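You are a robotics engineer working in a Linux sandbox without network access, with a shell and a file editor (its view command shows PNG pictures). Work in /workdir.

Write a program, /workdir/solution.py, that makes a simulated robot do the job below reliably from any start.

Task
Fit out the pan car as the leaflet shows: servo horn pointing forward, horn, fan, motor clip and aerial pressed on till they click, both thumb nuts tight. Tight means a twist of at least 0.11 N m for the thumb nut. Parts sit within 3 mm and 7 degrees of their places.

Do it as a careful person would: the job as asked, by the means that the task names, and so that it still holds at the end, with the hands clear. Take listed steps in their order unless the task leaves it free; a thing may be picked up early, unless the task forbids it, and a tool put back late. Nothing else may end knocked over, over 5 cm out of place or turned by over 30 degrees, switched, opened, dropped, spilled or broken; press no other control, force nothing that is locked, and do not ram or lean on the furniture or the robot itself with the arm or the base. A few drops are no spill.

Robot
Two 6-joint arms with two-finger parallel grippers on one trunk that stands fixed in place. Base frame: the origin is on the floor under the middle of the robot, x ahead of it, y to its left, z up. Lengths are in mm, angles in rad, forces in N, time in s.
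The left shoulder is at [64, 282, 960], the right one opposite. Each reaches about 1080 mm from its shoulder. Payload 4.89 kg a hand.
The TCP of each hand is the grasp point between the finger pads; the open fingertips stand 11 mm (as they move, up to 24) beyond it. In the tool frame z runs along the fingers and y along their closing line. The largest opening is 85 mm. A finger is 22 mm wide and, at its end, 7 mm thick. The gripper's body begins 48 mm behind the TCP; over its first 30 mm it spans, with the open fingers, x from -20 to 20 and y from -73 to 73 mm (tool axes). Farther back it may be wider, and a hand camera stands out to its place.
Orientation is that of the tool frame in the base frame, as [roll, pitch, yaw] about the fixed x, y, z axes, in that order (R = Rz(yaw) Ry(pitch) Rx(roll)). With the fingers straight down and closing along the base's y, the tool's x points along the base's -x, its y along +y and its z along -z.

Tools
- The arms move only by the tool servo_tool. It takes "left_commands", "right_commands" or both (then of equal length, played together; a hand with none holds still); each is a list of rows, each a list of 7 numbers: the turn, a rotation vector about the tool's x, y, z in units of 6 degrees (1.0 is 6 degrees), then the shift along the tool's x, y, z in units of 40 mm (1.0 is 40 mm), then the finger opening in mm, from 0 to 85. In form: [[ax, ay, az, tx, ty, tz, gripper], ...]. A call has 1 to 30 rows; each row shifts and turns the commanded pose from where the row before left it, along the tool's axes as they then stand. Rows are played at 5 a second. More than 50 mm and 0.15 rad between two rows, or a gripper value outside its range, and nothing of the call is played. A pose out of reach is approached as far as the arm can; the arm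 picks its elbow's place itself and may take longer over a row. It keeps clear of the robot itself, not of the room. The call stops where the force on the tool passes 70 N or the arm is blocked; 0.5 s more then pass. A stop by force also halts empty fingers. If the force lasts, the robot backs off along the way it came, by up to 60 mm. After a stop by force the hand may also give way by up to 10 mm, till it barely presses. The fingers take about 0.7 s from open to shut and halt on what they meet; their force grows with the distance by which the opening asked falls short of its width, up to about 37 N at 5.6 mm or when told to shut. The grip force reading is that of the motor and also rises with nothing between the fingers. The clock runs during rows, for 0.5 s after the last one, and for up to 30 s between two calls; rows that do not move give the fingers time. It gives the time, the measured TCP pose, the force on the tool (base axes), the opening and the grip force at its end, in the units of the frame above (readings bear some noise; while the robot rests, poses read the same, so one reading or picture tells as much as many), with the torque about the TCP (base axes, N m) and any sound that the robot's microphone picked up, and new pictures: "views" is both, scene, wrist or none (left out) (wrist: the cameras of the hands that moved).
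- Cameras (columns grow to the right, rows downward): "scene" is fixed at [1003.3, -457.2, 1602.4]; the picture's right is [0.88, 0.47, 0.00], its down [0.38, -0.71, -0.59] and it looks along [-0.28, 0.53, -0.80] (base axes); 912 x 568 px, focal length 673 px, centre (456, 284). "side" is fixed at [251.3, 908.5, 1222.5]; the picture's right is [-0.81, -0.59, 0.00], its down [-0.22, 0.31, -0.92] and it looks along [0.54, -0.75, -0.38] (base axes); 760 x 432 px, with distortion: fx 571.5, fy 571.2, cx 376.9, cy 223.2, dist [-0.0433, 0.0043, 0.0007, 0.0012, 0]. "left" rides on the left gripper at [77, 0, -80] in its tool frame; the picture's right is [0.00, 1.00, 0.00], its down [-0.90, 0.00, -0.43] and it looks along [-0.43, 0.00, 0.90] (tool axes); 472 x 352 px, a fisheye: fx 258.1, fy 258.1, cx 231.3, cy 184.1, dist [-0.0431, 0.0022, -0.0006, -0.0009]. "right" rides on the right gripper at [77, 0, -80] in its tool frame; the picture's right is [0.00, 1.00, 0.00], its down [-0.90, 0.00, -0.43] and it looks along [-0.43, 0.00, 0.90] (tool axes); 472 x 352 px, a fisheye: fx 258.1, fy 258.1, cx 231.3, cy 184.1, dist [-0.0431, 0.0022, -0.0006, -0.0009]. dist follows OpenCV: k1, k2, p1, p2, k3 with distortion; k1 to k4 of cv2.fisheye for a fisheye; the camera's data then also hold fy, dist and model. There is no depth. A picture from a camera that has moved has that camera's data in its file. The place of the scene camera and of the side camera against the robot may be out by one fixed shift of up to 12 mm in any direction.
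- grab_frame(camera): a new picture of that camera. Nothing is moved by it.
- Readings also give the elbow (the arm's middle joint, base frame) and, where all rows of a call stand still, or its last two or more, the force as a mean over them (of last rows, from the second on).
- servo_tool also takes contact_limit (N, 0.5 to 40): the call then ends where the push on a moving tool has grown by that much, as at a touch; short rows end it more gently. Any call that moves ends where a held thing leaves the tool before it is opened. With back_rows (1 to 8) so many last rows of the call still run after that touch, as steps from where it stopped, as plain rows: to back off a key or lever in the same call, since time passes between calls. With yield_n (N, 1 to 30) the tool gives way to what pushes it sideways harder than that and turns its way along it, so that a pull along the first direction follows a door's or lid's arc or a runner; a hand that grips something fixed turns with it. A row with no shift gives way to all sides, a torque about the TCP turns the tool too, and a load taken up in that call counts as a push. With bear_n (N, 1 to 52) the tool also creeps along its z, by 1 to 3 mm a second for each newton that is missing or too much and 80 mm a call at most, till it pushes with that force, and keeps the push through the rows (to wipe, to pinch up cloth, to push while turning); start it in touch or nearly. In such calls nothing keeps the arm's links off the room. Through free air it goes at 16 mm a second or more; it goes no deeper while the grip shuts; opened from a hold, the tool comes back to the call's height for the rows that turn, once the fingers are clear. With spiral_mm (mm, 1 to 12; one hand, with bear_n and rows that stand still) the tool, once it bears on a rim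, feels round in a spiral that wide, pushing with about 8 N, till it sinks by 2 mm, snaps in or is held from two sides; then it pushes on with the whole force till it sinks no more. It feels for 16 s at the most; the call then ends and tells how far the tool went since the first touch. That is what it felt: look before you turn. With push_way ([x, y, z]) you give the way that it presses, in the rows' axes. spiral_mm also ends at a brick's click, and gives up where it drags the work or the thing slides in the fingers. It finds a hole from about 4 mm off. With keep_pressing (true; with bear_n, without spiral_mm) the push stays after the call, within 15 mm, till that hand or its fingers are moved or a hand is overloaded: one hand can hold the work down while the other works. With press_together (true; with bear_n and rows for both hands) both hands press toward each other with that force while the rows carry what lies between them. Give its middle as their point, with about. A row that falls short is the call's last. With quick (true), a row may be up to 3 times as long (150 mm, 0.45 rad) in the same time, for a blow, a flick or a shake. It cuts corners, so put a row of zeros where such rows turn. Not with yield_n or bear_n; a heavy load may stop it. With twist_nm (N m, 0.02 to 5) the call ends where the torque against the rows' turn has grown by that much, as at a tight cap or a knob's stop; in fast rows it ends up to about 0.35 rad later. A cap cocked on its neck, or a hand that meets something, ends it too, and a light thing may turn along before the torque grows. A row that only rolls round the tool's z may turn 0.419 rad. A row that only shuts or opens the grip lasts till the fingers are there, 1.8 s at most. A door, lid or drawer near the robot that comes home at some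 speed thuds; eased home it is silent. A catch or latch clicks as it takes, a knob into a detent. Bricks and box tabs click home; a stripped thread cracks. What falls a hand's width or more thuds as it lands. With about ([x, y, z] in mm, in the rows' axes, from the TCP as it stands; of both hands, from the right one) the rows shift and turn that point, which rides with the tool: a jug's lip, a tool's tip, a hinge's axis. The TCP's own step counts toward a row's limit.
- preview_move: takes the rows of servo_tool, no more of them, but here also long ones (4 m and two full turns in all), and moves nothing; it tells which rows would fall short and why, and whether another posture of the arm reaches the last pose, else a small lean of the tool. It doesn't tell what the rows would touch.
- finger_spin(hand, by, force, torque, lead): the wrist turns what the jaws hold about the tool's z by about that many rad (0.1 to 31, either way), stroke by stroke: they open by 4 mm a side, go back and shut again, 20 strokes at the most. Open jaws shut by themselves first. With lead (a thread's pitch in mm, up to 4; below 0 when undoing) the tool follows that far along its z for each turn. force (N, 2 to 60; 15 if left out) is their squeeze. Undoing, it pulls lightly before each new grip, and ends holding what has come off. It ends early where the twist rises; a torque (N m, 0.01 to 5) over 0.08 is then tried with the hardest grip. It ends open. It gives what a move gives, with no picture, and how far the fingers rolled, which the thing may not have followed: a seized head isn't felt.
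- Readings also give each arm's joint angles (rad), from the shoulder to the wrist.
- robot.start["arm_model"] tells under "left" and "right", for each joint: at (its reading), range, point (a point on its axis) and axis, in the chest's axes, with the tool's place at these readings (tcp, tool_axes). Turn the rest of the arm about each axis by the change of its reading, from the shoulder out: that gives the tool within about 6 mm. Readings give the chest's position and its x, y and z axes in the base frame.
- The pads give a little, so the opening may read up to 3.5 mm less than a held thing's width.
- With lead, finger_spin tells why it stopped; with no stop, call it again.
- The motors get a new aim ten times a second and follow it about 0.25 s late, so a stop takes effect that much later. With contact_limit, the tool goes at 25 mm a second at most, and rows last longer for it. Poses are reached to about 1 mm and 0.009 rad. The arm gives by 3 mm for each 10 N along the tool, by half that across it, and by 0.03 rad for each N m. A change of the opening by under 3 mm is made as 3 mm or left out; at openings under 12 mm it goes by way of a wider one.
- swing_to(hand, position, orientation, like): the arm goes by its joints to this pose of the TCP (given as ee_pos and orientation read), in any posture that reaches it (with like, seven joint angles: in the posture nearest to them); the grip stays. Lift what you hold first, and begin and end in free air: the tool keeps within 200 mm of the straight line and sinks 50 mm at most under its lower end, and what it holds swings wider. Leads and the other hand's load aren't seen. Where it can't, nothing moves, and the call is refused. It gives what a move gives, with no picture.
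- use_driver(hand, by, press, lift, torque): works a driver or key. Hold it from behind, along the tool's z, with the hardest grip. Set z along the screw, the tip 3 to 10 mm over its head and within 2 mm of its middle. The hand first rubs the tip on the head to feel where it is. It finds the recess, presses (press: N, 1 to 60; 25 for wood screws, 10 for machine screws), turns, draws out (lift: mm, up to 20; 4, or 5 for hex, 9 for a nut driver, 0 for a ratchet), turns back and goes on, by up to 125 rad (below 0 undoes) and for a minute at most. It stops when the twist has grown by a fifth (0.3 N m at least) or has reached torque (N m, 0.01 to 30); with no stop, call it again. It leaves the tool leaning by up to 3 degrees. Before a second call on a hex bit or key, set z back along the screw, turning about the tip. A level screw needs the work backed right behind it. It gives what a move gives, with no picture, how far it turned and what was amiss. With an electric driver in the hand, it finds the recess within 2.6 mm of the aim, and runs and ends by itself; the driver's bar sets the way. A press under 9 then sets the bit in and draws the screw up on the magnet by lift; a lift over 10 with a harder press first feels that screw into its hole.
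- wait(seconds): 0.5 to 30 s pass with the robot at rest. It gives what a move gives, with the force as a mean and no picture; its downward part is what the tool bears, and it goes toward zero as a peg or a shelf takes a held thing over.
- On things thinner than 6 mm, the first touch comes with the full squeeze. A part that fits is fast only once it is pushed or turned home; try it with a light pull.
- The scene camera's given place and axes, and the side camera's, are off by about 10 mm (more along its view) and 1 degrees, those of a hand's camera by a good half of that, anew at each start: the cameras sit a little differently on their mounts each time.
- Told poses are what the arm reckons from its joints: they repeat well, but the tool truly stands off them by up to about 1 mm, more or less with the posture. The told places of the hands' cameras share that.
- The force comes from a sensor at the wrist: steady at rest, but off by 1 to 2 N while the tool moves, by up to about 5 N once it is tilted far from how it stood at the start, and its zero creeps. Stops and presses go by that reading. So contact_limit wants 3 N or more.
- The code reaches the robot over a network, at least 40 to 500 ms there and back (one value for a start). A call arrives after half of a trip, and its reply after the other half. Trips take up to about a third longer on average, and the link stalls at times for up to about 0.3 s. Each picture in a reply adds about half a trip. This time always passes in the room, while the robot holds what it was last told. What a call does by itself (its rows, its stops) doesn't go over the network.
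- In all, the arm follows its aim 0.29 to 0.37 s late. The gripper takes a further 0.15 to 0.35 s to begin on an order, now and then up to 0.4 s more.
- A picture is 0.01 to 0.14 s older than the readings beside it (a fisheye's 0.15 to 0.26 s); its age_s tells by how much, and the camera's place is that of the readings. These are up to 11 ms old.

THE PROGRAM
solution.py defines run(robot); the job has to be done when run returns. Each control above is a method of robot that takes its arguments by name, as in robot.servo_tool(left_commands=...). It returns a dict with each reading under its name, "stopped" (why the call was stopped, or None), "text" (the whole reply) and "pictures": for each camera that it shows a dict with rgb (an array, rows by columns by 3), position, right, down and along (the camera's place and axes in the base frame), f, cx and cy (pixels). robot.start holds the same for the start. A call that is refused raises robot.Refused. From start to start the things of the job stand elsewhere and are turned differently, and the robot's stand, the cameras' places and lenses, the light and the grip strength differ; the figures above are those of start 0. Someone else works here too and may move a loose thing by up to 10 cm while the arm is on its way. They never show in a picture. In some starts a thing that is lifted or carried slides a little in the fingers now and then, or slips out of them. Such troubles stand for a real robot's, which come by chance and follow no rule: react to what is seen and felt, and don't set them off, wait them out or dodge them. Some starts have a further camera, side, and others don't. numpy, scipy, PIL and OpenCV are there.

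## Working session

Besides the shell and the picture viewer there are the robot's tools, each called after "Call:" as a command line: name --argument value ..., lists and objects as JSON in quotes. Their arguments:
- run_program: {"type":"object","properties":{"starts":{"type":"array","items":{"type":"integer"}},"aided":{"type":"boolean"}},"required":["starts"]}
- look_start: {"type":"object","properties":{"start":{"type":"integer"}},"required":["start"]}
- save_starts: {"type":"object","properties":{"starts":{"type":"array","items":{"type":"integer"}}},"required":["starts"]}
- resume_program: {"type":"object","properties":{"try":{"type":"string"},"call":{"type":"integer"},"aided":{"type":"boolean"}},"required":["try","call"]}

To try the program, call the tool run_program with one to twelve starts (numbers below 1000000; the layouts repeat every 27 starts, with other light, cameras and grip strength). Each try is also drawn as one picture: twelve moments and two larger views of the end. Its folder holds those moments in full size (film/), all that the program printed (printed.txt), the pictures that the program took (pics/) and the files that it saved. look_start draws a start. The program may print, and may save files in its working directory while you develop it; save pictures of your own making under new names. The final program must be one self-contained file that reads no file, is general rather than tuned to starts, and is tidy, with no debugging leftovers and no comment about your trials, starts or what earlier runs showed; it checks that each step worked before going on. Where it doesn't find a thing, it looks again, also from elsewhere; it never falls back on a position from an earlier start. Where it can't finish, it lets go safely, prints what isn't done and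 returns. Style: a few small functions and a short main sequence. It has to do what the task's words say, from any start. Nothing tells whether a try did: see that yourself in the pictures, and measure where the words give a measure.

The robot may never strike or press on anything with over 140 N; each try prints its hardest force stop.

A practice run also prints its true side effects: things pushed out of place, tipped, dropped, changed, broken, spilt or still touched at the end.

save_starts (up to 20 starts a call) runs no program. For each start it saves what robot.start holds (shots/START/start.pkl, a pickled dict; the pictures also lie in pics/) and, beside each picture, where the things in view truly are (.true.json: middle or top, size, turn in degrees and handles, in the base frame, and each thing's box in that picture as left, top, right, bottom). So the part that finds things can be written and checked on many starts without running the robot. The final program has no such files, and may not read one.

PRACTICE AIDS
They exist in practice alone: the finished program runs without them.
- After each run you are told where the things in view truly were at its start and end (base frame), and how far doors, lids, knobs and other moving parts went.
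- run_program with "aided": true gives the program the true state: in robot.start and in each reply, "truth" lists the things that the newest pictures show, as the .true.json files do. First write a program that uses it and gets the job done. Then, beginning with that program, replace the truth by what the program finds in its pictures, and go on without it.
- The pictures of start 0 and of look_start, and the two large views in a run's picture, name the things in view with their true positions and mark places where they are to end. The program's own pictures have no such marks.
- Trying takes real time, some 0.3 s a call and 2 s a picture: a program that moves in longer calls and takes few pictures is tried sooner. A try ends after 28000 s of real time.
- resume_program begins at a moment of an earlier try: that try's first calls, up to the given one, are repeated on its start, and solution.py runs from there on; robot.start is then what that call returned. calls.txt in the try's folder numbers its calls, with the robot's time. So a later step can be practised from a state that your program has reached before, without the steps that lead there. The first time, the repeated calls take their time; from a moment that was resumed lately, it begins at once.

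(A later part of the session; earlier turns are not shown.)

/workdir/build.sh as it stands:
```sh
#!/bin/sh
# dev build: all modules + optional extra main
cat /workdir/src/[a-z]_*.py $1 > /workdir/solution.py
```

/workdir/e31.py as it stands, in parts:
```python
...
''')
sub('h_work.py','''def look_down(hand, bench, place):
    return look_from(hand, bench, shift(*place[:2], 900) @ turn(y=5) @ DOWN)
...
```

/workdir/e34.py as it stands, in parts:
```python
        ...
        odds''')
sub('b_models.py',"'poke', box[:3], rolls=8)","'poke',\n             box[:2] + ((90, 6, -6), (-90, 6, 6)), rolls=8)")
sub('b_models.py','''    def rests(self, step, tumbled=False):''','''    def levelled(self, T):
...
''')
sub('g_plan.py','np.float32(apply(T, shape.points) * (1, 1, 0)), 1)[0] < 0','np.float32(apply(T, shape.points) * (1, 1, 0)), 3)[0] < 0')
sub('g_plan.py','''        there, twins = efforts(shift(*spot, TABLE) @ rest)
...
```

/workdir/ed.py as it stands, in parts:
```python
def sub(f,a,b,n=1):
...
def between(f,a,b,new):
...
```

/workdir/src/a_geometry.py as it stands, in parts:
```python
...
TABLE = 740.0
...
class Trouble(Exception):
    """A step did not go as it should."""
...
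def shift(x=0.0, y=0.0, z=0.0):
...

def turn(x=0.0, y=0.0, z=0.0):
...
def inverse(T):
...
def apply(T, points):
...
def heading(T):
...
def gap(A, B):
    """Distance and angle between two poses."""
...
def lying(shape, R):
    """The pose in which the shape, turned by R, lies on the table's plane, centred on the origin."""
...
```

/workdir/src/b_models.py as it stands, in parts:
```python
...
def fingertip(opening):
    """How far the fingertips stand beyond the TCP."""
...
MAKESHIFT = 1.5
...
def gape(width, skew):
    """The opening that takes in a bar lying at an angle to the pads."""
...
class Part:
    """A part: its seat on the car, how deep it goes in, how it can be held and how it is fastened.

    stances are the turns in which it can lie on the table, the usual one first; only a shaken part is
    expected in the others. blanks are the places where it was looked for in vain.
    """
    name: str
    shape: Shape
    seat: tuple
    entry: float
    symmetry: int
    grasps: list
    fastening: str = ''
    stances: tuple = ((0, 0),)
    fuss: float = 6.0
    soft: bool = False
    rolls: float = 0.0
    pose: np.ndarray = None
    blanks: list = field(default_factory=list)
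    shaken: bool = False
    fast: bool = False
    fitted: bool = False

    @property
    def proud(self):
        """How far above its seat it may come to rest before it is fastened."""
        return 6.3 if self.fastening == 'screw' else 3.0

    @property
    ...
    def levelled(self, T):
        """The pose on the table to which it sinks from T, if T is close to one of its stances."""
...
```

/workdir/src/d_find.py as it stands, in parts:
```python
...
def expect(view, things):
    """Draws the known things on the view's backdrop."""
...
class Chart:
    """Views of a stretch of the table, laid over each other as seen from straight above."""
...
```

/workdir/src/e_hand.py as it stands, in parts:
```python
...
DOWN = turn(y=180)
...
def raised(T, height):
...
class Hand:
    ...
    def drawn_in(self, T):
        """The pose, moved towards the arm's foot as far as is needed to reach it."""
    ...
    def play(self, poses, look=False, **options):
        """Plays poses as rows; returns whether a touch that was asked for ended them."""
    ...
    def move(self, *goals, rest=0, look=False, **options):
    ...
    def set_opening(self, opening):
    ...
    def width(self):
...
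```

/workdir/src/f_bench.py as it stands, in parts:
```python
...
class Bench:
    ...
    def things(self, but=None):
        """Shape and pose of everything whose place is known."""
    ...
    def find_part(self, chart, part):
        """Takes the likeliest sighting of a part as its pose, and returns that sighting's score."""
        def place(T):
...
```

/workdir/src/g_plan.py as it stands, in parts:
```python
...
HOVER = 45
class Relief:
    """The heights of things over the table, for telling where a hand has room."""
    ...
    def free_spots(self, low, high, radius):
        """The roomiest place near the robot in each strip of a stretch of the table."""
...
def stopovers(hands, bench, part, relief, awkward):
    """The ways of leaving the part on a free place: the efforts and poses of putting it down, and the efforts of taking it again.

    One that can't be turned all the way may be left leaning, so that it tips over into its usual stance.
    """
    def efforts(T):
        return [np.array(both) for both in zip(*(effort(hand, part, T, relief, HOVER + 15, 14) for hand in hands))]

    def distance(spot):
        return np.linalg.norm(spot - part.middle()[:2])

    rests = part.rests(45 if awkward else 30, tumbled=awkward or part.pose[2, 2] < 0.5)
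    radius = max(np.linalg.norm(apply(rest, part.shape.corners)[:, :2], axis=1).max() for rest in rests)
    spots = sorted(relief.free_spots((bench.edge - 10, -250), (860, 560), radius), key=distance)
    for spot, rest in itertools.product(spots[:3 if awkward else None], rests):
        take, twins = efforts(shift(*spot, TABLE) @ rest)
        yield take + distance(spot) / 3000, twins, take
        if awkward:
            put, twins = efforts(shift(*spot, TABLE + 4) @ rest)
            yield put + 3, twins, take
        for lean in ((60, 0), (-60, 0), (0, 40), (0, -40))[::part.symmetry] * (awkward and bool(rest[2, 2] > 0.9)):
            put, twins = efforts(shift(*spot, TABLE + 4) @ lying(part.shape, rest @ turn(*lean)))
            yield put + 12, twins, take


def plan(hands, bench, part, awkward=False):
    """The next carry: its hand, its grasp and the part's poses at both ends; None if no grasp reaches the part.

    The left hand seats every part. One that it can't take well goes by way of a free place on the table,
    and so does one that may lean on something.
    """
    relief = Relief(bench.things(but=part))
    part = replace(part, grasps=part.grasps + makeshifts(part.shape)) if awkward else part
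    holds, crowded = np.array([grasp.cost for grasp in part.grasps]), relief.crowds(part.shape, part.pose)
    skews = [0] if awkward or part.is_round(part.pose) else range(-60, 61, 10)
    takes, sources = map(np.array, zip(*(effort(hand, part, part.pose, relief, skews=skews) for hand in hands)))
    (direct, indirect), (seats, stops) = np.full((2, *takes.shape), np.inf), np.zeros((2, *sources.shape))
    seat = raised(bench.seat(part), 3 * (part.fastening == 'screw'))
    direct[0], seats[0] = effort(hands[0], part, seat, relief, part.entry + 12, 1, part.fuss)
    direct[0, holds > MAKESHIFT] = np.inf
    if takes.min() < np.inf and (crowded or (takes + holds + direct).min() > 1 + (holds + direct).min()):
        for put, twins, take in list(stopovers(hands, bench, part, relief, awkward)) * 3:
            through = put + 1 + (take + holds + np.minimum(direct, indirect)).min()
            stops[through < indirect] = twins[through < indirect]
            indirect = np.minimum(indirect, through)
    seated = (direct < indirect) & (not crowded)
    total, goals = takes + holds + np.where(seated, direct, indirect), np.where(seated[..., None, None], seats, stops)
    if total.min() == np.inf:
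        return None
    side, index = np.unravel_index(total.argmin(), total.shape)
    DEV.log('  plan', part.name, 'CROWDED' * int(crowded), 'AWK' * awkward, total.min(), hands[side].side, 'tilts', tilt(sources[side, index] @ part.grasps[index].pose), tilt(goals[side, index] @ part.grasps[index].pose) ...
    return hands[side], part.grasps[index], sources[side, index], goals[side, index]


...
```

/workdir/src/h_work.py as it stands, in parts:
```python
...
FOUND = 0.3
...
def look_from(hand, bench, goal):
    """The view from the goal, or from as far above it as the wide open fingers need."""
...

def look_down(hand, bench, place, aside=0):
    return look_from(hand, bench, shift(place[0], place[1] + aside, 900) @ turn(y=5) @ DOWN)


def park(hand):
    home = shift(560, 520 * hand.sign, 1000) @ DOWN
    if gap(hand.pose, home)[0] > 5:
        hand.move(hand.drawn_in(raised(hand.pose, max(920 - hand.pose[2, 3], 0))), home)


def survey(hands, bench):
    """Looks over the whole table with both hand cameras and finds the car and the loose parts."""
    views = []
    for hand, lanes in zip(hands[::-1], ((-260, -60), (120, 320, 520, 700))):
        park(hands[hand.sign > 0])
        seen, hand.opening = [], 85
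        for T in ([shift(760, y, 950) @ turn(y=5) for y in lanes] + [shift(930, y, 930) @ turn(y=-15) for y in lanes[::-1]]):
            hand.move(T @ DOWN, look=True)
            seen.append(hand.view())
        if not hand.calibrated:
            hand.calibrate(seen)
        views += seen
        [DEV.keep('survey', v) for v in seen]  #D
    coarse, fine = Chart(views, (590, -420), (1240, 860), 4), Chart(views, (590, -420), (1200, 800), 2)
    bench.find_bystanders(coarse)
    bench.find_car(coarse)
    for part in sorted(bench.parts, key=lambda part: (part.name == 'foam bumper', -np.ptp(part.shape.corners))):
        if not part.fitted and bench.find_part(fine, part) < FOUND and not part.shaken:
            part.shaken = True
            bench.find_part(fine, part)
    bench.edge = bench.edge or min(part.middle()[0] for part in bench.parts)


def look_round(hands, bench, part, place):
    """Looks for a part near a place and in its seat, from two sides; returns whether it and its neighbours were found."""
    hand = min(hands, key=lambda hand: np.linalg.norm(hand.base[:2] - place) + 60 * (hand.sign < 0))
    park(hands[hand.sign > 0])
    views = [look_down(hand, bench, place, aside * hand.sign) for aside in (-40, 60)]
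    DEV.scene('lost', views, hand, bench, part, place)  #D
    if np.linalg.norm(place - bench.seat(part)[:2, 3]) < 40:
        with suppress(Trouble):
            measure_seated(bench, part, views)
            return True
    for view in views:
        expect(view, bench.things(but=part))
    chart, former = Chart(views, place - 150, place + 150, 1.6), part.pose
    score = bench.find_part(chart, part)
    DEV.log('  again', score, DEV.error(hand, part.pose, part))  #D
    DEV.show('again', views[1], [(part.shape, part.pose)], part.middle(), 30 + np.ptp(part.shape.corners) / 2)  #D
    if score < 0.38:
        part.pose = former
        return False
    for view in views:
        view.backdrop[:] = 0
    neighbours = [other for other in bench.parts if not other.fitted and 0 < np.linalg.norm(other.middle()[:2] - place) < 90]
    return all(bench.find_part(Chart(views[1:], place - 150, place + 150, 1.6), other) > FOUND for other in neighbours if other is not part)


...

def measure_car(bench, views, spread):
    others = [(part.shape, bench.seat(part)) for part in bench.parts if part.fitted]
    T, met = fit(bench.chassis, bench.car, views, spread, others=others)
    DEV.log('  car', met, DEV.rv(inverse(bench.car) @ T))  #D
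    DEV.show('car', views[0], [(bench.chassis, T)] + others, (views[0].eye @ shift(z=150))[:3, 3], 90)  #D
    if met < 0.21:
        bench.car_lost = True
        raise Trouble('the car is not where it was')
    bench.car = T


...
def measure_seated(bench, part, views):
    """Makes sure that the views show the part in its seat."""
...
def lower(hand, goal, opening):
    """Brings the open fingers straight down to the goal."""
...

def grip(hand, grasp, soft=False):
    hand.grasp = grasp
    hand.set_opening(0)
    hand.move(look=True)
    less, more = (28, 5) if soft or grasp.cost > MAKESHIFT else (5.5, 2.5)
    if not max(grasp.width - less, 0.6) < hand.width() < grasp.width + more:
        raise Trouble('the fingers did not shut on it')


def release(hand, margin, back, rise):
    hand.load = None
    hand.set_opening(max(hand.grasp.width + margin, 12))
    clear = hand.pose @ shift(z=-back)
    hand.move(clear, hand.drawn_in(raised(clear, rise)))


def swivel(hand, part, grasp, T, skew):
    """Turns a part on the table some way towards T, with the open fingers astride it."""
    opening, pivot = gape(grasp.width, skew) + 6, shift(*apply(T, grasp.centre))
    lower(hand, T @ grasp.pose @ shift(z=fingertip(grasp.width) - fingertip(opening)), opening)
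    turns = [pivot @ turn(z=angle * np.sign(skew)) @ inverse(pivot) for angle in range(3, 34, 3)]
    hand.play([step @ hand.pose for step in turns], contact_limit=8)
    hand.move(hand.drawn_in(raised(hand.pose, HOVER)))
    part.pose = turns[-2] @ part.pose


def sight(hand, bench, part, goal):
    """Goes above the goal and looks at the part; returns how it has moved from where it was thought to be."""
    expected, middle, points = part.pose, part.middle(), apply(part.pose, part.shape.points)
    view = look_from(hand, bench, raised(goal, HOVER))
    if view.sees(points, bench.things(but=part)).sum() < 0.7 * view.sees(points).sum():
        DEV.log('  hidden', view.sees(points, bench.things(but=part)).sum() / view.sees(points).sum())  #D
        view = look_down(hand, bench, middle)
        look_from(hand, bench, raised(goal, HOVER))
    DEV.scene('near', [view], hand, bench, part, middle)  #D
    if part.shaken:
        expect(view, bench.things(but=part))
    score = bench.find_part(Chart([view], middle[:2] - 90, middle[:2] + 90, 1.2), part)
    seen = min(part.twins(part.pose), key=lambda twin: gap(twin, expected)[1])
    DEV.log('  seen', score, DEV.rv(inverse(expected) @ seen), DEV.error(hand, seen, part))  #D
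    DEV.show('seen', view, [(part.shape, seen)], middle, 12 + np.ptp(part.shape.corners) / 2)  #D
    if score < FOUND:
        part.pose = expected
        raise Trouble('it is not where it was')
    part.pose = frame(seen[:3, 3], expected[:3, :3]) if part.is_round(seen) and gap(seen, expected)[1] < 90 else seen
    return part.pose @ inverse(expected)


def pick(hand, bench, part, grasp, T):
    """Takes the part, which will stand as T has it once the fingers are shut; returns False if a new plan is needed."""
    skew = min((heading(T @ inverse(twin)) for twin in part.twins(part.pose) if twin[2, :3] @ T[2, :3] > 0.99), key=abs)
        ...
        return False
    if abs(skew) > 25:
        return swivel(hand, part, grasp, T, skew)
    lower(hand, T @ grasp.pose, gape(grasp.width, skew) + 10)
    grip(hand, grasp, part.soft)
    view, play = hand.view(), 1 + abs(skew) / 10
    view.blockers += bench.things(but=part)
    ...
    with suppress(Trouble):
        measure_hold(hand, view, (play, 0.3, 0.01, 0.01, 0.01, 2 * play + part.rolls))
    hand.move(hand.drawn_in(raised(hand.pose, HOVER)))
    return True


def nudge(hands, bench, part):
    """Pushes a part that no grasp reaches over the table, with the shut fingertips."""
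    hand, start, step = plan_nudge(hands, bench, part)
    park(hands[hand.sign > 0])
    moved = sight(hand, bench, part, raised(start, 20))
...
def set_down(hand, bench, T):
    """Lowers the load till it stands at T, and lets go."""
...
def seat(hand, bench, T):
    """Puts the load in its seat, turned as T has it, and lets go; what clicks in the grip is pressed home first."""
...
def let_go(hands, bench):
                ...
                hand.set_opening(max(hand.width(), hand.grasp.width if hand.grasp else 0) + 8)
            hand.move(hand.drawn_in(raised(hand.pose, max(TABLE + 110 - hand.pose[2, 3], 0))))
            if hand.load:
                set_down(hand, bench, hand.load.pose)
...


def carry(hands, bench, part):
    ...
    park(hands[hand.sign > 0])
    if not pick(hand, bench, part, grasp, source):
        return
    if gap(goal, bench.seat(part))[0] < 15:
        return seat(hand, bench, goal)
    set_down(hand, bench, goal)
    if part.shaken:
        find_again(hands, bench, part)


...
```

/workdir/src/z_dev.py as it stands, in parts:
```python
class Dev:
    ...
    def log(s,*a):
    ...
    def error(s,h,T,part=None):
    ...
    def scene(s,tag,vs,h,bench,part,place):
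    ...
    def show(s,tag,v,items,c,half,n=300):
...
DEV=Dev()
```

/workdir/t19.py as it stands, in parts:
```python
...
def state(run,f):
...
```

```bash
cd /workdir; cat ed.py t30.py t32.py scn.py drops.py; cat lg.sh rl.sh sm.sh
```

```text
def sub(f,a,b,n=1):
    s=open('/workdir/src/'+f).read(); assert s.count(a)>=1,(f,a); s=s.replace(a,b) if n==0 else s.replace(a,b,n); open('/workdir/src/'+f,'w').write(s)
def between(f,a,b,new):
    s=open('/workdir/src/'+f).read(); i=s.index(a); j=s.index(b,i) if b else len(s); open('/workdir/src/'+f,'w').write(s[:i]+new+s[j:])
from t19 import *
import time
DEV.log=print
H,B=state('028_start32',0)
for p in B.parts:
    if len(sys.argv)>1 and not any(a in p.name for a in sys.argv[1:]):continue
    if 'right' in p.name:continue
    keep=p.pose;t=time.time();print(p.name,len(makeshifts(p.shape)),round(time.time()-t,1))
    spot=max(Relief(B.things(but=p)).free_spots((680,-250),(860,560),60),key=lambda s:-abs(s[1]))
    for st in p.stances[1:]:
        p.shaken=True;p.pose=shift(*spot,TABLE)@turn(z=25)@lying(p.shape,turn(*st));t=time.time()
        print(' ',st,end='');r=plan(H,B,p) or plan(H,B,p,True);print('     ',round(time.time()-t,1),'' if r else 'NONE')
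    p.pose=keep
from scn import *
from multiprocessing import Pool
DEV.log=lambda *a:None
def job(k):
    B,p,vs=pair(k);c=np.array(k['truth']['centre'],float);p.blanks=[]
    for v in vs:expect(v,B.things(but=p))
    t=time.time();s=B.find_part(Chart(vs,k['place']-150,k['place']+150,1.6),p)
    w=apply(p.pose,p.shape.corners);off=min(np.linalg.norm(p.middle()-c),np.linalg.norm((w.min(0)+w.max(0))/2-c));tl=np.degrees(np.arccos(np.clip(p.pose[2,2],-1,1)))
    h=25+np.ptp(p.shape.corners)/2
    ims=[overlay(v,[(p.shape,p.pose)],c,h,150,0.6) for v in vs];label(im:=np.hstack(ims),tag(k)+f" s{s:.2f} o{off:.0f} t{tl:.0f}")
    return tag(k),s,off,tl,k['truth'].get('tilt',0),im,time.time()-t
if __name__=='__main__':
    S=distinct(sys.argv[1])
    if len(sys.argv)>2 and sys.argv[2]=='hard':S=[k for k in S if k['truth']['foot_top_z'][0]>741.5 and 'motor'!=k['name'] or k['truth'].get('tilt',0)%90>8 and k['truth'].get('tilt',0)%90<82 and k['name']!='motor']
    elif len(sys.argv)>2:S=[k for k in S if any(a in tag(k) for a in sys.argv[2:])]
    with Pool(2) as P:R=P.map(job,S)
    bad=[r for r in R if r[2]>3.5 or r[1]<0.38 or (abs(r[3]-r[4])>15 and not any(n in r[0] for n in('motor','foam','brace')))]
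    print(len(R),'bad',len(bad),'far',sum(r[2]>8 for r in R),'mean time',np.mean([r[-1] for r in R]).round(1))
    sheet([r[5] for r in (bad if os.environ.get('ALL') is None else R)][:40],5)
from surv import *
import os
def scenes(pat,tags=('lost',)):
    out=[]
    for d in sorted(glob.glob(f'/workdir/runs/{pat}*')):
        if not os.path.exists(d+'/views.pkl'):continue
        for k in pickle.load(open(d+'/views.pkl','rb')):
            if k['tag'] in tags and 'parts' in k:k['run']=os.path.basename(d);out.append(k)
    return out
_P=parts_list();_B=Bench()
def load(k):
    import copy
    B=copy.copy(_B);B.parts=[copy.copy(p) for p in _P];B.car=k['car'];B.edge=k['edge'];B.car_lost=False
    B.bystanders=[(Shape(m(),0),T) for m,T in zip((leaflet,shell,wooden_rest),k['by'])]
    for p,(T,f) in zip(B.parts,k['parts']):p.pose,p.fitted,p.blanks=T,f,[]
    p=[p for p in B.parts if p.name==k['name']][0];p.shaken=True;p.blanks=list(k['blanks'])
    return B,p,View(k['picture'],k['eye'],[(gripper_shape(k['width']),k['pose'])])
def hands_of(k):
    rb=R0(int(k['run'].split('start')[1]));return [Hand(rb,'left'),Hand(rb,'right')]
def label(im,t):
    cv2.putText(im,t,(3,13),0,0.42,(255,255,0),1,cv2.LINE_AA);return im
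def pair(k):
    B,p,v=load(k);return B,p,[v]+[View(m['picture'],m['eye'],[(gripper_shape(85),m['pose'])]) for m in k.get('more',[])]
def distinct(pat):
    """one scene per distinct true pose that is in view"""
    seen,out=set(),[]
    for k in scenes(pat):
        t=k['truth']
        if not t or 'more' not in k:continue
        key=(k['run'],k['name'],tuple(np.round(np.array(t['centre'])/8)),round(t.get('tilt',0)/20))
        if key in seen or np.abs(np.array(t['centre'][:2])-k['place']).max()>120:continue
        seen.add(key);out.append(k)
    return out
def tag(k):
    t=k['truth'];return f"{k['run'][-2:]} {k['name'].replace('thumb ','').replace('motor c','c')[:6]} #{k['call']} z{t['foot_top_z'][0]-740:.0f} t{t.get('tilt',0)}"
import glob,re,sys,numpy as np,pickle
for pat in sys.argv[1:]:
  for d in sorted(glob.glob(f'runs/{pat}*')):
    secs=open(d+'/dev.txt').read().split('\n== ')[1:]
    print(d[5:])
    for s in secs:
        L=s.split('\n');name=L[0]
        if 'DROP' not in s:continue
        ag=[l for l in L if l.startswith('  again')][:1]
        tr=[l.split(name)[-1].strip().replace('it ','').replace('the fingers ','')[:14] for l in L if 'TROUBLE' in l][1:]
        m=re.search(r'again ([\d.]+) truth off \(tool\) \[(.*)\] tilt (\S+)',ag[0]) if ag else None
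        print('  %-8s'%name[:8],'FAIL' if 'FAILED' in s else 'ok  ','CR' if 'CROWDED' in s else '  ',('s%s off %.0f tilt %s'%(m[1],np.linalg.norm([float(x) for x in m[2].split()]),m[3]) if m else ag),'|'.join(tr))
#!/bin/bash
# lg.sh RUN FROM TO : condensed log
d=$(ls -d runs/*$1* | tail -1)
sed -n "/== $2/,/== ${3:-zzz}/p" $d/dev.txt | grep -v -E "^    #[0-9]+ t[0-9.]+ [lr] [0-9]+  at .* w [0-9.]+ *$" | grep -v -E "contact_limit': 8.* w [0-9.]+ *$" | sed 's/stopped in row . (left hand): touch; the commanded pose now lies on the row.s line, as far along as the tool got//g; s/  */ /g' | cut -c1-${W:-330}
#!/bin/bash
# rl.sh RUN PART : recovery log, terse
d=$(ls -d runs/*$1* | tail -1)
awk -v p="== $2" 'index($0,p)==1{on=1;next} /^== /{on=0} on' $d/dev.txt | grep -E "${P:-plan|seen|again|hold|seated|spiral|CHECK|TROUBLE|snap|nudge|DROP|hidden|limit at}" | sed -E "s/stopped in row [0-9]+ \((left|right) hand\)://; s/; the commanded.*//; s/ +/ /g; s/truth off \(tool\)/tr/; s/\[ /[/g; s/-0\. /0 /g; s/\. / /g; s/ $2//; s/(\.[0-9])[0-9]+ /\1 /g; s/(hold [0-9.]+) \[[^]]*\] \[[^]]*\]/\1/" | cut -c1-${W:-120}
#!/bin/bash
# sm.sh RUN : summary lines only
d=$(ls -d runs/*$1* | tail -1)
sed -n "/== ${2:-trans}/,/== ${3:-zzz}/p" $d/dev.txt | grep -E "${P:-^==|plan|seen|hold|wide|seated|spiral|CHECK|TROUBLE|snap|slide|rolled}" | sed 's/stopped in row . (left hand): touch.*got//g; s/  */ /g; s/truth off (tool)/tr/; s/\[ /[/g; s/-0\. /0 /g; s/\. / /g' | cut -c1-${W:-150}
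```

```bash
cd /workdir; cp -r src bak/src_034; cat > e35.py <<'EOF'
from ed import *
between('h_work.py','def swivel','def sight','''def swivel(hand, part, grasp, T, skew):
    """Turns a part on the table some way towards T: a long one with the open fingers astride it, a short one pinched."""
    opening, pivot, long = gape(grasp.width, skew) + 6, shift(*apply(T, grasp.centre)), np.ptp(part.shape.corners) > 60
    lower(hand, T @ grasp.pose @ shift(z=long * (fingertip(grasp.width) - fingertip(opening))), opening)
    hand.set_opening(long * opening)
    hand.move(rest=2)
    if hand.width() > grasp.width + 2.5:
        turns = [pivot @ turn(z=angle * np.sign(skew)) @ inverse(pivot) for angle in range(3, 34, 3)]
        hand.play([step @ hand.pose for step in turns], contact_limit=8)
        T = turns[-2] @ part.pose
    hand.set_opening(opening)
    hand.move(hand.drawn_in(raised(hand.pose, HOVER)))
    part.pose = T


''')
between('h_work.py','def look_down','def park','''def look_down(hand, bench, place, aside=0, reach=150):
    """The view of the table within reach of a place."""
    return look_from(hand, bench, shift(place[0] + 50 - reach / 3, place[1] + aside, TABLE + 10 + reach) @ turn(y=5) @ DOWN)


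''')
between('h_work.py','def look_round','def measure_car','''def look_round(hands, bench, part, place, reach):
    """Looks from two sides for a part within reach of a place, and for its neighbours; returns how clearly it shows."""
    hand = min(hands, key=lambda hand: np.linalg.norm(hand.base[:2] - place) + 60 * (hand.sign < 0))
    park(hands[hand.sign > 0])
    views = [look_down(hand, bench, place, aside * hand.sign, reach) for aside in (-40, 20 + reach / 4)]
    stretch = place - reach, place + reach, 0.8 + reach / 190
    DEV.scene('lost' if reach > 100 else 'close', views, hand, bench, part, place)  #D
    if np.linalg.norm(place - bench.seat(part)[:2, 3]) < 40:
        with suppress(Trouble):
            measure_seated(bench, part, views)
            return 1
    for view in views:
        expect(view, bench.things(but=part))
    score = bench.find_part(Chart(views, *stretch), part)
    DEV.log('  again', score, DEV.error(hand, part.pose, part), reach)  #D
    DEV.show('again', views[1], [(part.shape, part.pose)], part.middle(), 30 + np.ptp(part.shape.corners) / 2)  #D
    views[1].backdrop[:] = 0
    near = [other for other in bench.parts if not other.fitted and np.linalg.norm(other.middle()[:2] - place) < reach - 60]
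    return score * all(bench.find_part(Chart(views[1:], *stretch), other) > FOUND for other in near if other is not part)


def find_near(hands, bench, part, place, reach=150):
    """Whether the part is found near a place; one that may have tumbled gets a closer look."""
    former = part.pose
    score = look_round(hands, bench, part, place, reach)
    if part.shaken and reach > 75 and 0.2 < score < 1:
        score = look_round(hands, bench, part, part.middle()[:2], 75)
    if score < 0.38:
        part.pose = former
    return score >= 0.38


def find_again(hands, bench, part):
    """Looks for a part where it last was, then on the car if it may have fallen there, and then over the whole table."""
    if bench.car_lost:
        survey(hands, bench)
    middle = part.middle()[:2]
    ends = [end for end in apply(bench.car, [(-90, 0, 0), (90, 0, 0)])[:, :2] if 60 < np.linalg.norm(end - middle) < 300]
    if not any(find_near(hands, bench, part, place) for place in [middle] + ends * part.shaken):
        part.blanks.append(middle)
        survey(hands, bench)
        if part.shaken:
            find_near(hands, bench, part, part.middle()[:2], 75)


''')
sub('h_work.py','''    set_down(hand, bench, goal)
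    if part.shaken:
        find_again(hands, bench, part)
''','''    set_down(hand, bench, goal)
    if part.shaken and not find_near(hands, bench, part, part.middle()[:2], 75):
        raise Trouble('it did not stay where it was put')
''')
sub('h_work.py','''    if not pick(hand, bench, part, grasp, source):
        return
    if gap(goal, bench.seat(part))[0] < 15:
''','''    to_seat = gap(goal, bench.seat(part))[0] < 15
    if not pick(hand, bench, part, grasp, source, rough=part.shaken and not to_seat):
        return
    if to_seat:
''')
sub('h_work.py','''def grip(hand, grasp, soft=False):
    hand.grasp = grasp
    hand.set_opening(0)
    hand.move(look=True)
    less, more = (28, 5) if soft or grasp.cost > MAKESHIFT else (5.5, 2.5)
''','''def grip(hand, grasp, rough=False):
    hand.grasp = grasp
    hand.set_opening(0)
    hand.move(look=True)
    less, more = (28, 9) if rough else (5.5, 2.5)
''')
sub('h_work.py','''def pick(hand, bench, part, grasp, T):
    """Takes the part, which will stand as T has it once the fingers are shut; returns False if a new plan is needed."""''',
'''def pick(hand, bench, part, grasp, T, rough):
    """Takes the part, which will stand as T has it once the fingers are shut; returns False if a new plan is needed.

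    A rough pick takes it however it comes between the fingers, and lifts it warily.
    """''')
sub('h_work.py','''    lower(hand, T @ grasp.pose, gape(grasp.width, skew) + 10)
    grip(hand, grasp, part.soft)
''','''    part.misses.append(T @ grasp.pose)
    lower(hand, T @ grasp.pose, gape(grasp.width, skew) + 10)
    grip(hand, grasp, rough or part.soft)
''')
sub('h_work.py','''2 * play + part.rolls))
    hand.move(hand.drawn_in(raised(hand.pose, HOVER)))
    return True
''','''2 * play + part.rolls))
    above = hand.drawn_in(raised(hand.pose, HOVER))
    if rough and hand.move(raised(hand.pose, 15), contact_limit=8):
        hand.load = None
        raise Trouble('it is caught on something')
    hand.move(above)
    part.misses.pop()
    return True
''')
sub('h_work.py','''            lost = True
''','''            lost, part.shaken = True, part.shaken or len(part.misses) > 1
''')
sub('b_models.py','''    blanks: list = field(default_factory=list)
''','''    blanks: list = field(default_factory=list)
    misses: list = field(default_factory=list)
''')
sub('b_models.py','''blanks are the places where it was looked for in vain.''','''blanks are the places where it was looked for in vain, misses the tool's poses in the
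    picks that failed.''')
sub('g_plan.py','''    (direct, indirect), (seats''','''    for miss in part.misses:
        tools = sources @ np.array([grasp.pose for grasp in part.grasps])
        takes += 3 * (abs(tools[..., :3, 1] @ miss[:3, 1]) * (tools[..., :3, 2] @ miss[:3, 2]) > 0.95) * part.shaken
    (direct, indirect), (seats''')
sub('g_plan.py','((60, 0), (-60, 0), (0, 40), (0, -40))','((60, 0), (-60, 0), (0, 40), (0, -40), (0, 65), (0, -65))')
EOF
python3 e35.py; ./build.sh m1.py; export OMP_NUM_THREADS=1; cat t19.py | head -30; python3 t30.py horn nut clip
```

```text
from t16 import *
def state(run,f):
    st=int(run.split('start')[1]);rb=R0(st);H=[Hand(rb,'left'),Hand(rb,'right')];B=Bench()
    d=sorted(glob.glob(f'/workdir/runs/*{run}'))[-1];fs=sorted(glob.glob(d+'/state*.pkl'))
    DEV.restore(H,B,fs[f]);return H,B
if __name__=='__main__':
    sheet([draw(*state(r,0),r) for r in sys.argv[1:]],3)
horn 1140 0.1
  (180, 0)  plan horn  AWK 25.110094513607468 left tilts 0.0 0.0 w 14.0 c [8. 0. 2.] to [738. 398. 749.] 180
      3.1 
  (90, 6, -6)  plan horn  AWK 17.061014768530317 left tilts 7.363593649214045 33.2259422032876 w 10.0 c [8. 3. 5.] to [706. 254. 750.] 60
      3.0 
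  (-90, 6, 6)  plan horn  AWK 17.06803603864629 left tilts 7.363593649214045 33.22594220328757 w 10.0 c [ 8. -3.  5.] to [706. 246. 750.] 60
      3.1 
motor clip 1218 0.1
  (180, 0)  plan motor clip   10.114917412046552 left tilts 59.999999999999986 30.00000000000003 w 46.6 c [ 0. -3.  6.] to [849. 543. 747.] 90
      1.8 
  (90, 0)  plan motor clip   5.474860090086663 left tilts 30.000000000000018 59.999999999999986 w 46.6 c [ 0. -3.  6.] to [838. 549. 740.] 0
      1.8 
left thumb nut 1052 0.1
  (180, 0)  plan left thumb nut  AWK 8.771060505100163 left tilts 29.999999999999993 60.00000000000001 w 20.0 c [-0. -2.  5.] to [838. 556. 749.] 90
      19.0 
  (90, 0)  plan left thumb nut   2.676851562904404 left tilts 30.000000000000018 21.0 w 18.4 c [0 0 8] to [842. 552. 743.] 39
      10.7 
  (39, 0)  plan left thumb nut   0.8815343423109122 left tilts 38.99999999999999 0.004470343322334854 w 18.4 c [0 0 8] to [793. 160. 781.] 0
      0.8 
```

```bash
cd /workdir; export OMP_NUM_THREADS=1; python3 - <<'EOF'
from ed import *
sub('h_work.py','''        park(hands[hand.sign > 0])
        seen, hand.opening = [], 85
''','''        park(hands[hand.sign > 0])
        hand.move(hand.drawn_in(raised(hand.pose, max(920 - hand.pose[2, 3], 0))))
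        seen, hand.opening = [], 85
''')
between('h_work.py','def park','def survey','''def rise(hand, level):
    hand.move(hand.drawn_in(raised(hand.pose, max(level - hand.pose[2, 3], 0))))


def park(hand):
    rise(hand, 920)
    hand.move(shift(560, 520 * hand.sign, 1000) @ DOWN)


''')
sub('h_work.py','''        hand.move(hand.drawn_in(raised(hand.pose, max(920 - hand.pose[2, 3], 0))))
        seen''','''        rise(hand, 920)
        seen''')
sub('h_work.py','''            hand.move(hand.drawn_in(raised(hand.pose, max(TABLE + 110 - hand.pose[2, 3], 0))))
''','''            rise(hand, TABLE + 110)
''')
sub('h_work.py','def release(hand, margin, back, rise):','def release(hand, margin, back, up):')
sub('h_work.py','raised(clear, rise)','raised(clear, up)')
EOF
sed -n '/^def park/,/^def survey/p' src/h_work.py
cat > t34.py <<'EOF'
from t19 import *
import time
DEV.log=print
H,B=state('028_start32',0)
for p in B.parts:
    if not any(a in p.name for a in sys.argv[1:]):continue
    keep=p.pose
    spot=max(Relief(B.things(but=p)).free_spots((680,-250),(860,560),60),key=lambda s:-abs(s[1]))
    for st in p.stances[1:2]:
      for yaw in (25,120):
        p.shaken=True;p.pose=shift(*spot,TABLE)@turn(z=yaw)@lying(p.shape,turn(*st));print(st)
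        for i in range(6):
            r=plan(H,B,p) or plan(H,B,p,True)
            if not r or gap(r[3],B.seat(p))[0]<15:break
            T=r[3];L=p.levelled(T)
            p.pose=L if L is not None else shift(*T[:2,3],TABLE)@turn(z=heading(T))
    p.pose=keep
EOF
./build.sh m1.py; python3 t34.py horn
```

```text
def park(hand):
    rise(hand, 920)
    hand.move(shift(560, 520 * hand.sign, 1000) @ DOWN)


def survey(hands, bench):
(180, 0)
  plan horn  AWK 25.110094513607468 left tilts 0.0 0.0 w 14.0 c [8. 0. 2.] to [738. 398. 749.] 180
  plan horn  AWK 20.207654475679348 left tilts 59.999999999999986 55.000000000000014 w 10.0 c [20.  0. -3.] to [713. 250. 750.] 65
  plan horn   0.2917347031045973 left tilts 0.0 0.004470343322334854 w 14 c [0 0 6] to [852. 272. 787.] 0
(180, 0)
  plan horn  AWK 20.269171193767615 left tilts 59.999999999999986 55.000000000000014 w 10.0 c [20.  0. -3.] to [713. 250. 750.] 65
  plan horn   0.2917347031045973 left tilts 0.0 0.004470343322334854 w 14 c [0 0 6] to [852. 272. 787.] 0
```

Call:
run_program --starts '[55,58,65,74,77,78]' --aided true

```text
start 55: the program ran to its end; ended at 1210 s after 391 calls; force stops 0; side effects: none; picture: runs/033_start55/film.png
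truly, at the start (base frame, mm): pan car chassis middle [854.0, 107.0, 769.0], turned -93.0 degrees; steering servo middle [695.0, 360.0, 761.0], turned 80.0 degrees; radio receiver middle [665.0, 463.0, 748.0], turned 169.0 degrees; speed controller middle [699.0, 37.0, 752.0], turned -36.0 degrees; lap transponder middle [671.0, -123.0, 747.0], turned 64.0 degrees; short race battery middle [844.0, -311.0, 752.0], turned 81.0 degrees; battery strap middle [716.0, -71.0, 745.0], turned 175.0 degrees; foam bumper middle [963.0, 353.0, 749.0], turned -88.0 degrees; bumper brace middle [905.0, 427.0, 744.0], turned -93.0 degrees; brushless motor middle [1026.0, -214.0, 758.0], turned -27.0 degrees; servo horn middle [1009.0, 421.0, 745.0], turned 149.0 degrees; cooling fan middle [804.0, -214.0, 745.0], turned -12.0 degrees; motor clip middle [653.0, 246.0, 747.0], turned 20.0 degrees; aerial mast middle [670.0, 419.0, 782.0], turned -116.0 degrees; thumb nut middle [968.0, -202.0, 746.0], turned -60.0 degrees; thumb nut middle [890.0, -100.0, 746.0], turned -67.0 degrees
truly, at the end (base frame, mm): pan car chassis middle [853.0, 103.0, 769.0], turned -93.0 degrees; steering servo middle [847.0, 175.0, 770.0], turned -93.0 degrees; radio receiver middle [817.0, 129.0, 757.0], turned 87.0 degrees; speed controller middle [889.0, 126.0, 761.0], turned -93.0 degrees; lap transponder middle [859.0, 217.0, 767.0], turned 87.0 degrees; short race battery middle [852.0, 63.0, 762.0], turned 87.0 degrees; battery strap middle [851.0, 63.0, 779.0], turned -92.0 degrees; foam bumper middle [861.0, 265.0, 758.0], turned -93.0 degrees; bumper brace middle [861.0, 259.0, 771.0], turned -93.0 degrees; brushless motor middle [854.0, -5.0, 769.0], turned -93.0 degrees; servo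 horn middle [857.0, 183.0, 792.0], turned -91.0 degrees; cooling fan middle [889.0, 126.0, 774.0], turned -2.0 degrees; motor clip middle [829.0, -4.0, 780.0], turned -93.0 degrees; aerial mast middle [850.0, 127.0, 794.0], turned -152.0 degrees; thumb nut middle [791.0, 66.0, 784.0], turned -37.0 degrees; thumb nut middle [911.0, 60.0, 784.0], turned -117.0 degrees
The car is fitted out.

start 58: the program ran to its end; ended at 1083 s after 340 calls; force stops 0; side effects: none; picture: runs/033_start58/film.png
truly, at the start (base frame, mm): pan car chassis middle [844.0, 173.0, 769.0], turned -90.0 degrees; steering servo middle [737.0, 396.0, 761.0], turned -20.0 degrees; radio receiver middle [661.0, 328.0, 748.0], turned -72.0 degrees; speed controller middle [666.0, 191.0, 752.0], turned -89.0 degrees; lap transponder middle [765.0, -143.0, 747.0], turned -59.0 degrees; short race battery middle [891.0, -75.0, 752.0], turned 77.0 degrees; battery strap middle [984.0, -188.0, 745.0], turned 6.0 degrees; foam bumper middle [821.0, 592.0, 749.0], turned -93.0 degrees; bumper brace middle [926.0, 421.0, 744.0], turned 161.0 degrees; brushless motor middle [731.0, -254.0, 758.0], turned 20.0 degrees; servo horn middle [662.0, 251.0, 745.0], turned -27.0 degrees; cooling fan middle [714.0, -32.0, 745.0], turned 88.0 degrees; motor clip middle [643.0, -102.0, 747.0], turned -105.0 degrees; aerial mast middle [836.0, 484.0, 782.0], turned -62.0 degrees; thumb nut middle [708.0, -133.0, 746.0], turned -5.0 degrees; thumb nut middle [807.0, -179.0, 746.0], turned -36.0 degrees
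truly, at the end (base frame, mm): pan car chassis middle [841.0, 170.0, 769.0], turned -91.0 degrees; steering servo middle [833.0, 242.0, 770.0], turned -92.0 degrees; radio receiver middle [804.0, 195.0, 757.0], turned -91.0 degrees; speed controller middle [876.0, 193.0, 761.0], turned -91.0 degrees; lap transponder middle [844.0, 284.0, 767.0], turned -91.0 degrees; short race battery middle [840.0, 130.0, 762.0], turned 89.0 degrees; battery strap middle [840.0, 130.0, 779.0], turned 89.0 degrees; foam bumper middle [845.0, 332.0, 758.0], turned -91.0 degrees; bumper brace middle [845.0, 326.0, 771.0], turned 89.0 degrees; brushless motor middle [844.0, 62.0, 769.0], turned -91.0 degrees; servo horn middle [843.0, 250.0, 792.0], turned -95.0 degrees; cooling fan middle [876.0, 193.0, 774.0], turned 89.0 degrees; motor clip middle [820.0, 62.0, 780.0], turned 89.0 degrees; aerial mast middle [837.0, 194.0, 794.0], turned -79.0 degrees; thumb nut middle [780.0, 131.0, 784.0], turned 22.0 degrees; thumb nut middle [900.0, 129.0, 784.0], turned -8.0 degrees
The car is fitted out.

start 65: the program ran to its end; ended at 1108 s after 339 calls; force stops 0; side effects: none; picture: runs/033_start65/film.png
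truly, at the start (base frame, mm): pan car chassis middle [853.0, 269.0, 769.0], turned -94.0 degrees; steering servo middle [738.0, 608.0, 761.0], turned -116.0 degrees; radio receiver middle [692.0, 381.0, 748.0], turned 163.0 degrees; speed controller middle [690.0, 82.0, 752.0], turned -9.0 degrees; lap transponder middle [682.0, 251.0, 747.0], turned -79.0 degrees; short race battery middle [896.0, 9.0, 752.0], turned -36.0 degrees; battery strap middle [995.0, 225.0, 745.0], turned -4.0 degrees; foam bumper middle [897.0, 513.0, 749.0], turned -86.0 degrees; bumper brace middle [666.0, 480.0, 744.0], turned 172.0 degrees; brushless motor middle [840.0, -231.0, 758.0], turned 61.0 degrees; servo horn middle [849.0, 590.0, 745.0], turned -150.0 degrees; cooling fan middle [807.0, -71.0, 745.0], turned 6.0 degrees; motor clip middle [767.0, -145.0, 747.0], turned 126.0 degrees; aerial mast middle [684.0, 556.0, 782.0], turned -79.0 degrees; thumb nut middle [662.0, -56.0, 746.0], turned 174.0 degrees; thumb nut middle [681.0, 152.0, 746.0], turned 139.0 degrees
truly, at the end (base frame, mm): pan car chassis middle [853.0, 268.0, 769.0], turned -95.0 degrees; steering servo middle [849.0, 340.0, 770.0], turned -95.0 degrees; radio receiver middle [817.0, 294.0, 757.0], turned 85.0 degrees; speed controller middle [889.0, 289.0, 761.0], turned 85.0 degrees; lap transponder middle [862.0, 382.0, 767.0], turned -94.0 degrees; short race battery middle [850.0, 227.0, 762.0], turned -95.0 degrees; battery strap middle [850.0, 228.0, 779.0], turned 85.0 degrees; foam bumper middle [866.0, 428.0, 758.0], turned -94.0 degrees; bumper brace middle [865.0, 423.0, 771.0], turned 86.0 degrees; brushless motor middle [850.0, 159.0, 769.0], turned -95.0 degrees; servo horn middle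 [859.0, 348.0, 792.0], turned -93.0 degrees; cooling fan middle [889.0, 289.0, 774.0], turned -5.0 degrees; motor clip middle [826.0, 161.0, 780.0], turned 85.0 degrees; aerial mast middle [851.0, 291.0, 794.0], turned -111.0 degrees; thumb nut middle [909.0, 222.0, 784.0], turned -178.0 degrees; thumb nut middle [790.0, 232.0, 784.0], turned 146.0 degrees
The car is fitted out.

start 74: the program ran to its end; ended at 1272 s after 387 calls; force stops 0; side effects: none; picture: runs/033_start74/film.png
truly, at the start (base frame, mm): pan car chassis middle [845.0, 216.0, 769.0], turned -90.0 degrees; steering servo middle [699.0, 464.0, 761.0], turned -176.0 degrees; radio receiver middle [792.0, 567.0, 748.0], turned -176.0 degrees; speed controller middle [670.0, 131.0, 752.0], turned -16.0 degrees; lap transponder middle [697.0, 58.0, 747.0], turned 88.0 degrees; short race battery middle [992.0, -115.0, 752.0], turned 2.0 degrees; battery strap middle [857.0, -171.0, 745.0], turned -37.0 degrees; foam bumper middle [914.0, 484.0, 749.0], turned -88.0 degrees; bumper brace middle [779.0, 427.0, 744.0], turned -90.0 degrees; brushless motor middle [903.0, -94.0, 758.0], turned -65.0 degrees; servo horn middle [797.0, 622.0, 745.0], turned -108.0 degrees; cooling fan middle [870.0, -23.0, 745.0], turned 130.0 degrees; motor clip middle [739.0, -98.0, 747.0], turned 74.0 degrees; aerial mast middle [859.0, 531.0, 782.0], turned -105.0 degrees; thumb nut middle [949.0, 6.0, 746.0], turned -179.0 degrees; thumb nut middle [718.0, -18.0, 746.0], turned 129.0 degrees
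truly, at the end (base frame, mm): pan car chassis middle [844.0, 212.0, 769.0], turned -89.0 degrees; steering servo middle [833.0, 283.0, 770.0], turned -89.0 degrees; radio receiver middle [806.0, 236.0, 757.0], turned 91.0 degrees; speed controller middle [878.0, 236.0, 761.0], turned -89.0 degrees; lap transponder middle [843.0, 326.0, 767.0], turned 91.0 degrees; short race battery middle [844.0, 171.0, 762.0], turned -89.0 degrees; battery strap middle [844.0, 171.0, 779.0], turned -89.0 degrees; foam bumper middle [842.0, 374.0, 758.0], turned -90.0 degrees; bumper brace middle [842.0, 368.0, 771.0], turned -89.0 degrees; brushless motor middle [852.0, 104.0, 769.0], turned -89.0 degrees; servo horn middle [843.0, 292.0, 792.0], turned -89.0 degrees; cooling fan middle [878.0, 236.0, 774.0], turned -179.0 degrees; motor clip middle [826.0, 104.0, 780.0], turned 91.0 degrees; aerial mast middle [839.0, 236.0, 794.0], turned -121.0 degrees; thumb nut middle [904.0, 172.0, 784.0], turned 148.0 degrees; thumb nut middle [784.0, 171.0, 784.0], turned 151.0 degrees
horn: nothing bears it
The car is fitted out.

start 77: the program ran to its end; ended at 1349 s after 288 calls; force stops 0; side effects: none; picture: runs/033_start77/film.png
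truly, at the start (base frame, mm): pan car chassis middle [895.0, 166.0, 769.0], turned -90.0 degrees; steering servo middle [744.0, 314.0, 761.0], turned 27.0 degrees; radio receiver middle [1037.0, 265.0, 748.0], turned -67.0 degrees; speed controller middle [729.0, -43.0, 752.0], turned 53.0 degrees; lap transponder middle [814.0, 535.0, 747.0], turned -4.0 degrees; short race battery middle [941.0, -58.0, 752.0], turned 102.0 degrees; battery strap middle [1089.0, -191.0, 745.0], turned 18.0 degrees; foam bumper middle [907.0, 398.0, 749.0], turned -88.0 degrees; bumper brace middle [741.0, 402.0, 744.0], turned 143.0 degrees; brushless motor middle [757.0, -126.0, 758.0], turned -35.0 degrees; servo horn middle [695.0, 132.0, 745.0], turned 20.0 degrees; cooling fan middle [717.0, 78.0, 745.0], turned -50.0 degrees; motor clip middle [822.0, -254.0, 747.0], turned 176.0 degrees; aerial mast middle [900.0, 486.0, 782.0], turned -73.0 degrees; thumb nut middle [940.0, -141.0, 746.0], turned -16.0 degrees; thumb nut middle [918.0, -191.0, 746.0], turned -132.0 degrees
truly, at the end (base frame, mm): pan car chassis middle [895.0, 166.0, 769.0], turned -90.0 degrees; steering servo middle [885.0, 238.0, 770.0], turned -89.0 degrees; radio receiver middle [1037.0, 265.0, 748.0], turned -67.0 degrees; speed controller middle [930.0, 190.0, 761.0], turned 90.0 degrees; lap transponder middle [895.0, 281.0, 767.0], turned -90.0 degrees; short race battery middle [941.0, -58.0, 752.0], turned 102.0 degrees; battery strap middle [1089.0, -191.0, 745.0], turned 18.0 degrees; foam bumper middle [907.0, 398.0, 749.0], turned -88.0 degrees; bumper brace middle [741.0, 402.0, 744.0], turned 143.0 degrees; brushless motor middle [757.0, -126.0, 758.0], turned -35.0 degrees;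 servo horn middle [895.0, 247.0, 792.0], turned -90.0 degrees; cooling fan middle [717.0, 78.0, 745.0], turned -50.0 degrees; motor clip middle [822.0, -254.0, 747.0], turned 176.0 degrees; aerial mast middle [900.0, 486.0, 782.0], turned -73.0 degrees; thumb nut middle [940.0, -141.0, 746.0], turned -16.0 degrees; thumb nut middle [918.0, -191.0, 746.0], turned -132.0 degrees
receiver: no grasp reaches it
receiver: no grasp reaches it
receiver: no grasp reaches it
receiver: no grasp reaches it
receiver: no grasp reaches it
receiver: it is not where it was
receiver: no grasp reaches it
receiver: no grasp reaches it
Giving up: no grasp reaches it.
Not done: receiver, fan, motor, motor clip, battery, strap, left thumb nut, right thumb nut, foam bumper, brace, aerial.

start 78: the program ran to its end; ended at 1496 s after 462 calls; force stops 0; side effects: none; picture: runs/033_start78/film.png
truly, at the start (base frame, mm): pan car chassis middle [845.0, 216.0, 769.0], turned -90.0 degrees; steering servo middle [935.0, 525.0, 761.0], turned 71.0 degrees; radio receiver middle [764.0, 600.0, 748.0], turned -177.0 degrees; speed controller middle [701.0, 65.0, 752.0], turned -126.0 degrees; lap transponder middle [651.0, 404.0, 747.0], turned -111.0 degrees; short race battery middle [913.0, -33.0, 752.0], turned 62.0 degrees; battery strap middle [825.0, -155.0, 745.0], turned 90.0 degrees; foam bumper middle [1123.0, 413.0, 749.0], turned -78.0 degrees; bumper brace middle [745.0, 436.0, 744.0], turned -98.0 degrees; brushless motor middle [814.0, -237.0, 758.0], turned -62.0 degrees; servo horn middle [707.0, 364.0, 745.0], turned -124.0 degrees; cooling fan middle [722.0, -104.0, 745.0], turned 75.0 degrees; motor clip middle [690.0, 250.0, 747.0],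 turned 133.0 degrees; aerial mast middle [797.0, 540.0, 782.0], turned -73.0 degrees; thumb nut middle [974.0, 155.0, 746.0], turned 69.0 degrees; thumb nut middle [700.0, 165.0, 746.0], turned -26.0 degrees
truly, at the end (base frame, mm): pan car chassis middle [844.0, 217.0, 769.0], turned -89.0 degrees; steering servo middle [833.0, 288.0, 770.0], turned -89.0 degrees; radio receiver middle [806.0, 240.0, 757.0], turned 90.0 degrees; speed controller middle [878.0, 241.0, 761.0], turned -89.0 degrees; lap transponder middle [843.0, 331.0, 767.0], turned -89.0 degrees; short race battery middle [845.0, 176.0, 762.0], turned 91.0 degrees; battery strap middle [845.0, 176.0, 779.0], turned 91.0 degrees; foam bumper middle [842.0, 378.0, 758.0], turned -89.0 degrees; bumper brace middle [843.0, 373.0, 771.0], turned -89.0 degrees; brushless motor middle [851.0, 109.0, 769.0], turned -89.0 degrees; servo horn middle [843.0, 297.0, 792.0], turned -91.0 degrees; cooling fan middle [878.0, 241.0, 774.0], turned 91.0 degrees; motor clip middle [827.0, 108.0, 780.0], turned -90.0 degrees; aerial mast middle [840.0, 240.0, 794.0], turned -70.0 degrees; thumb nut middle [905.0, 177.0, 784.0], turned 63.0 degrees; thumb nut middle [785.0, 176.0, 784.0], turned -32.0 degrees
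horn: nothing bears it
horn: it does not show in its seat
foam bumper: it does not go in
foam bumper: it does not go in
aerial: it slipped from the fingers
The car is fitted out.
```

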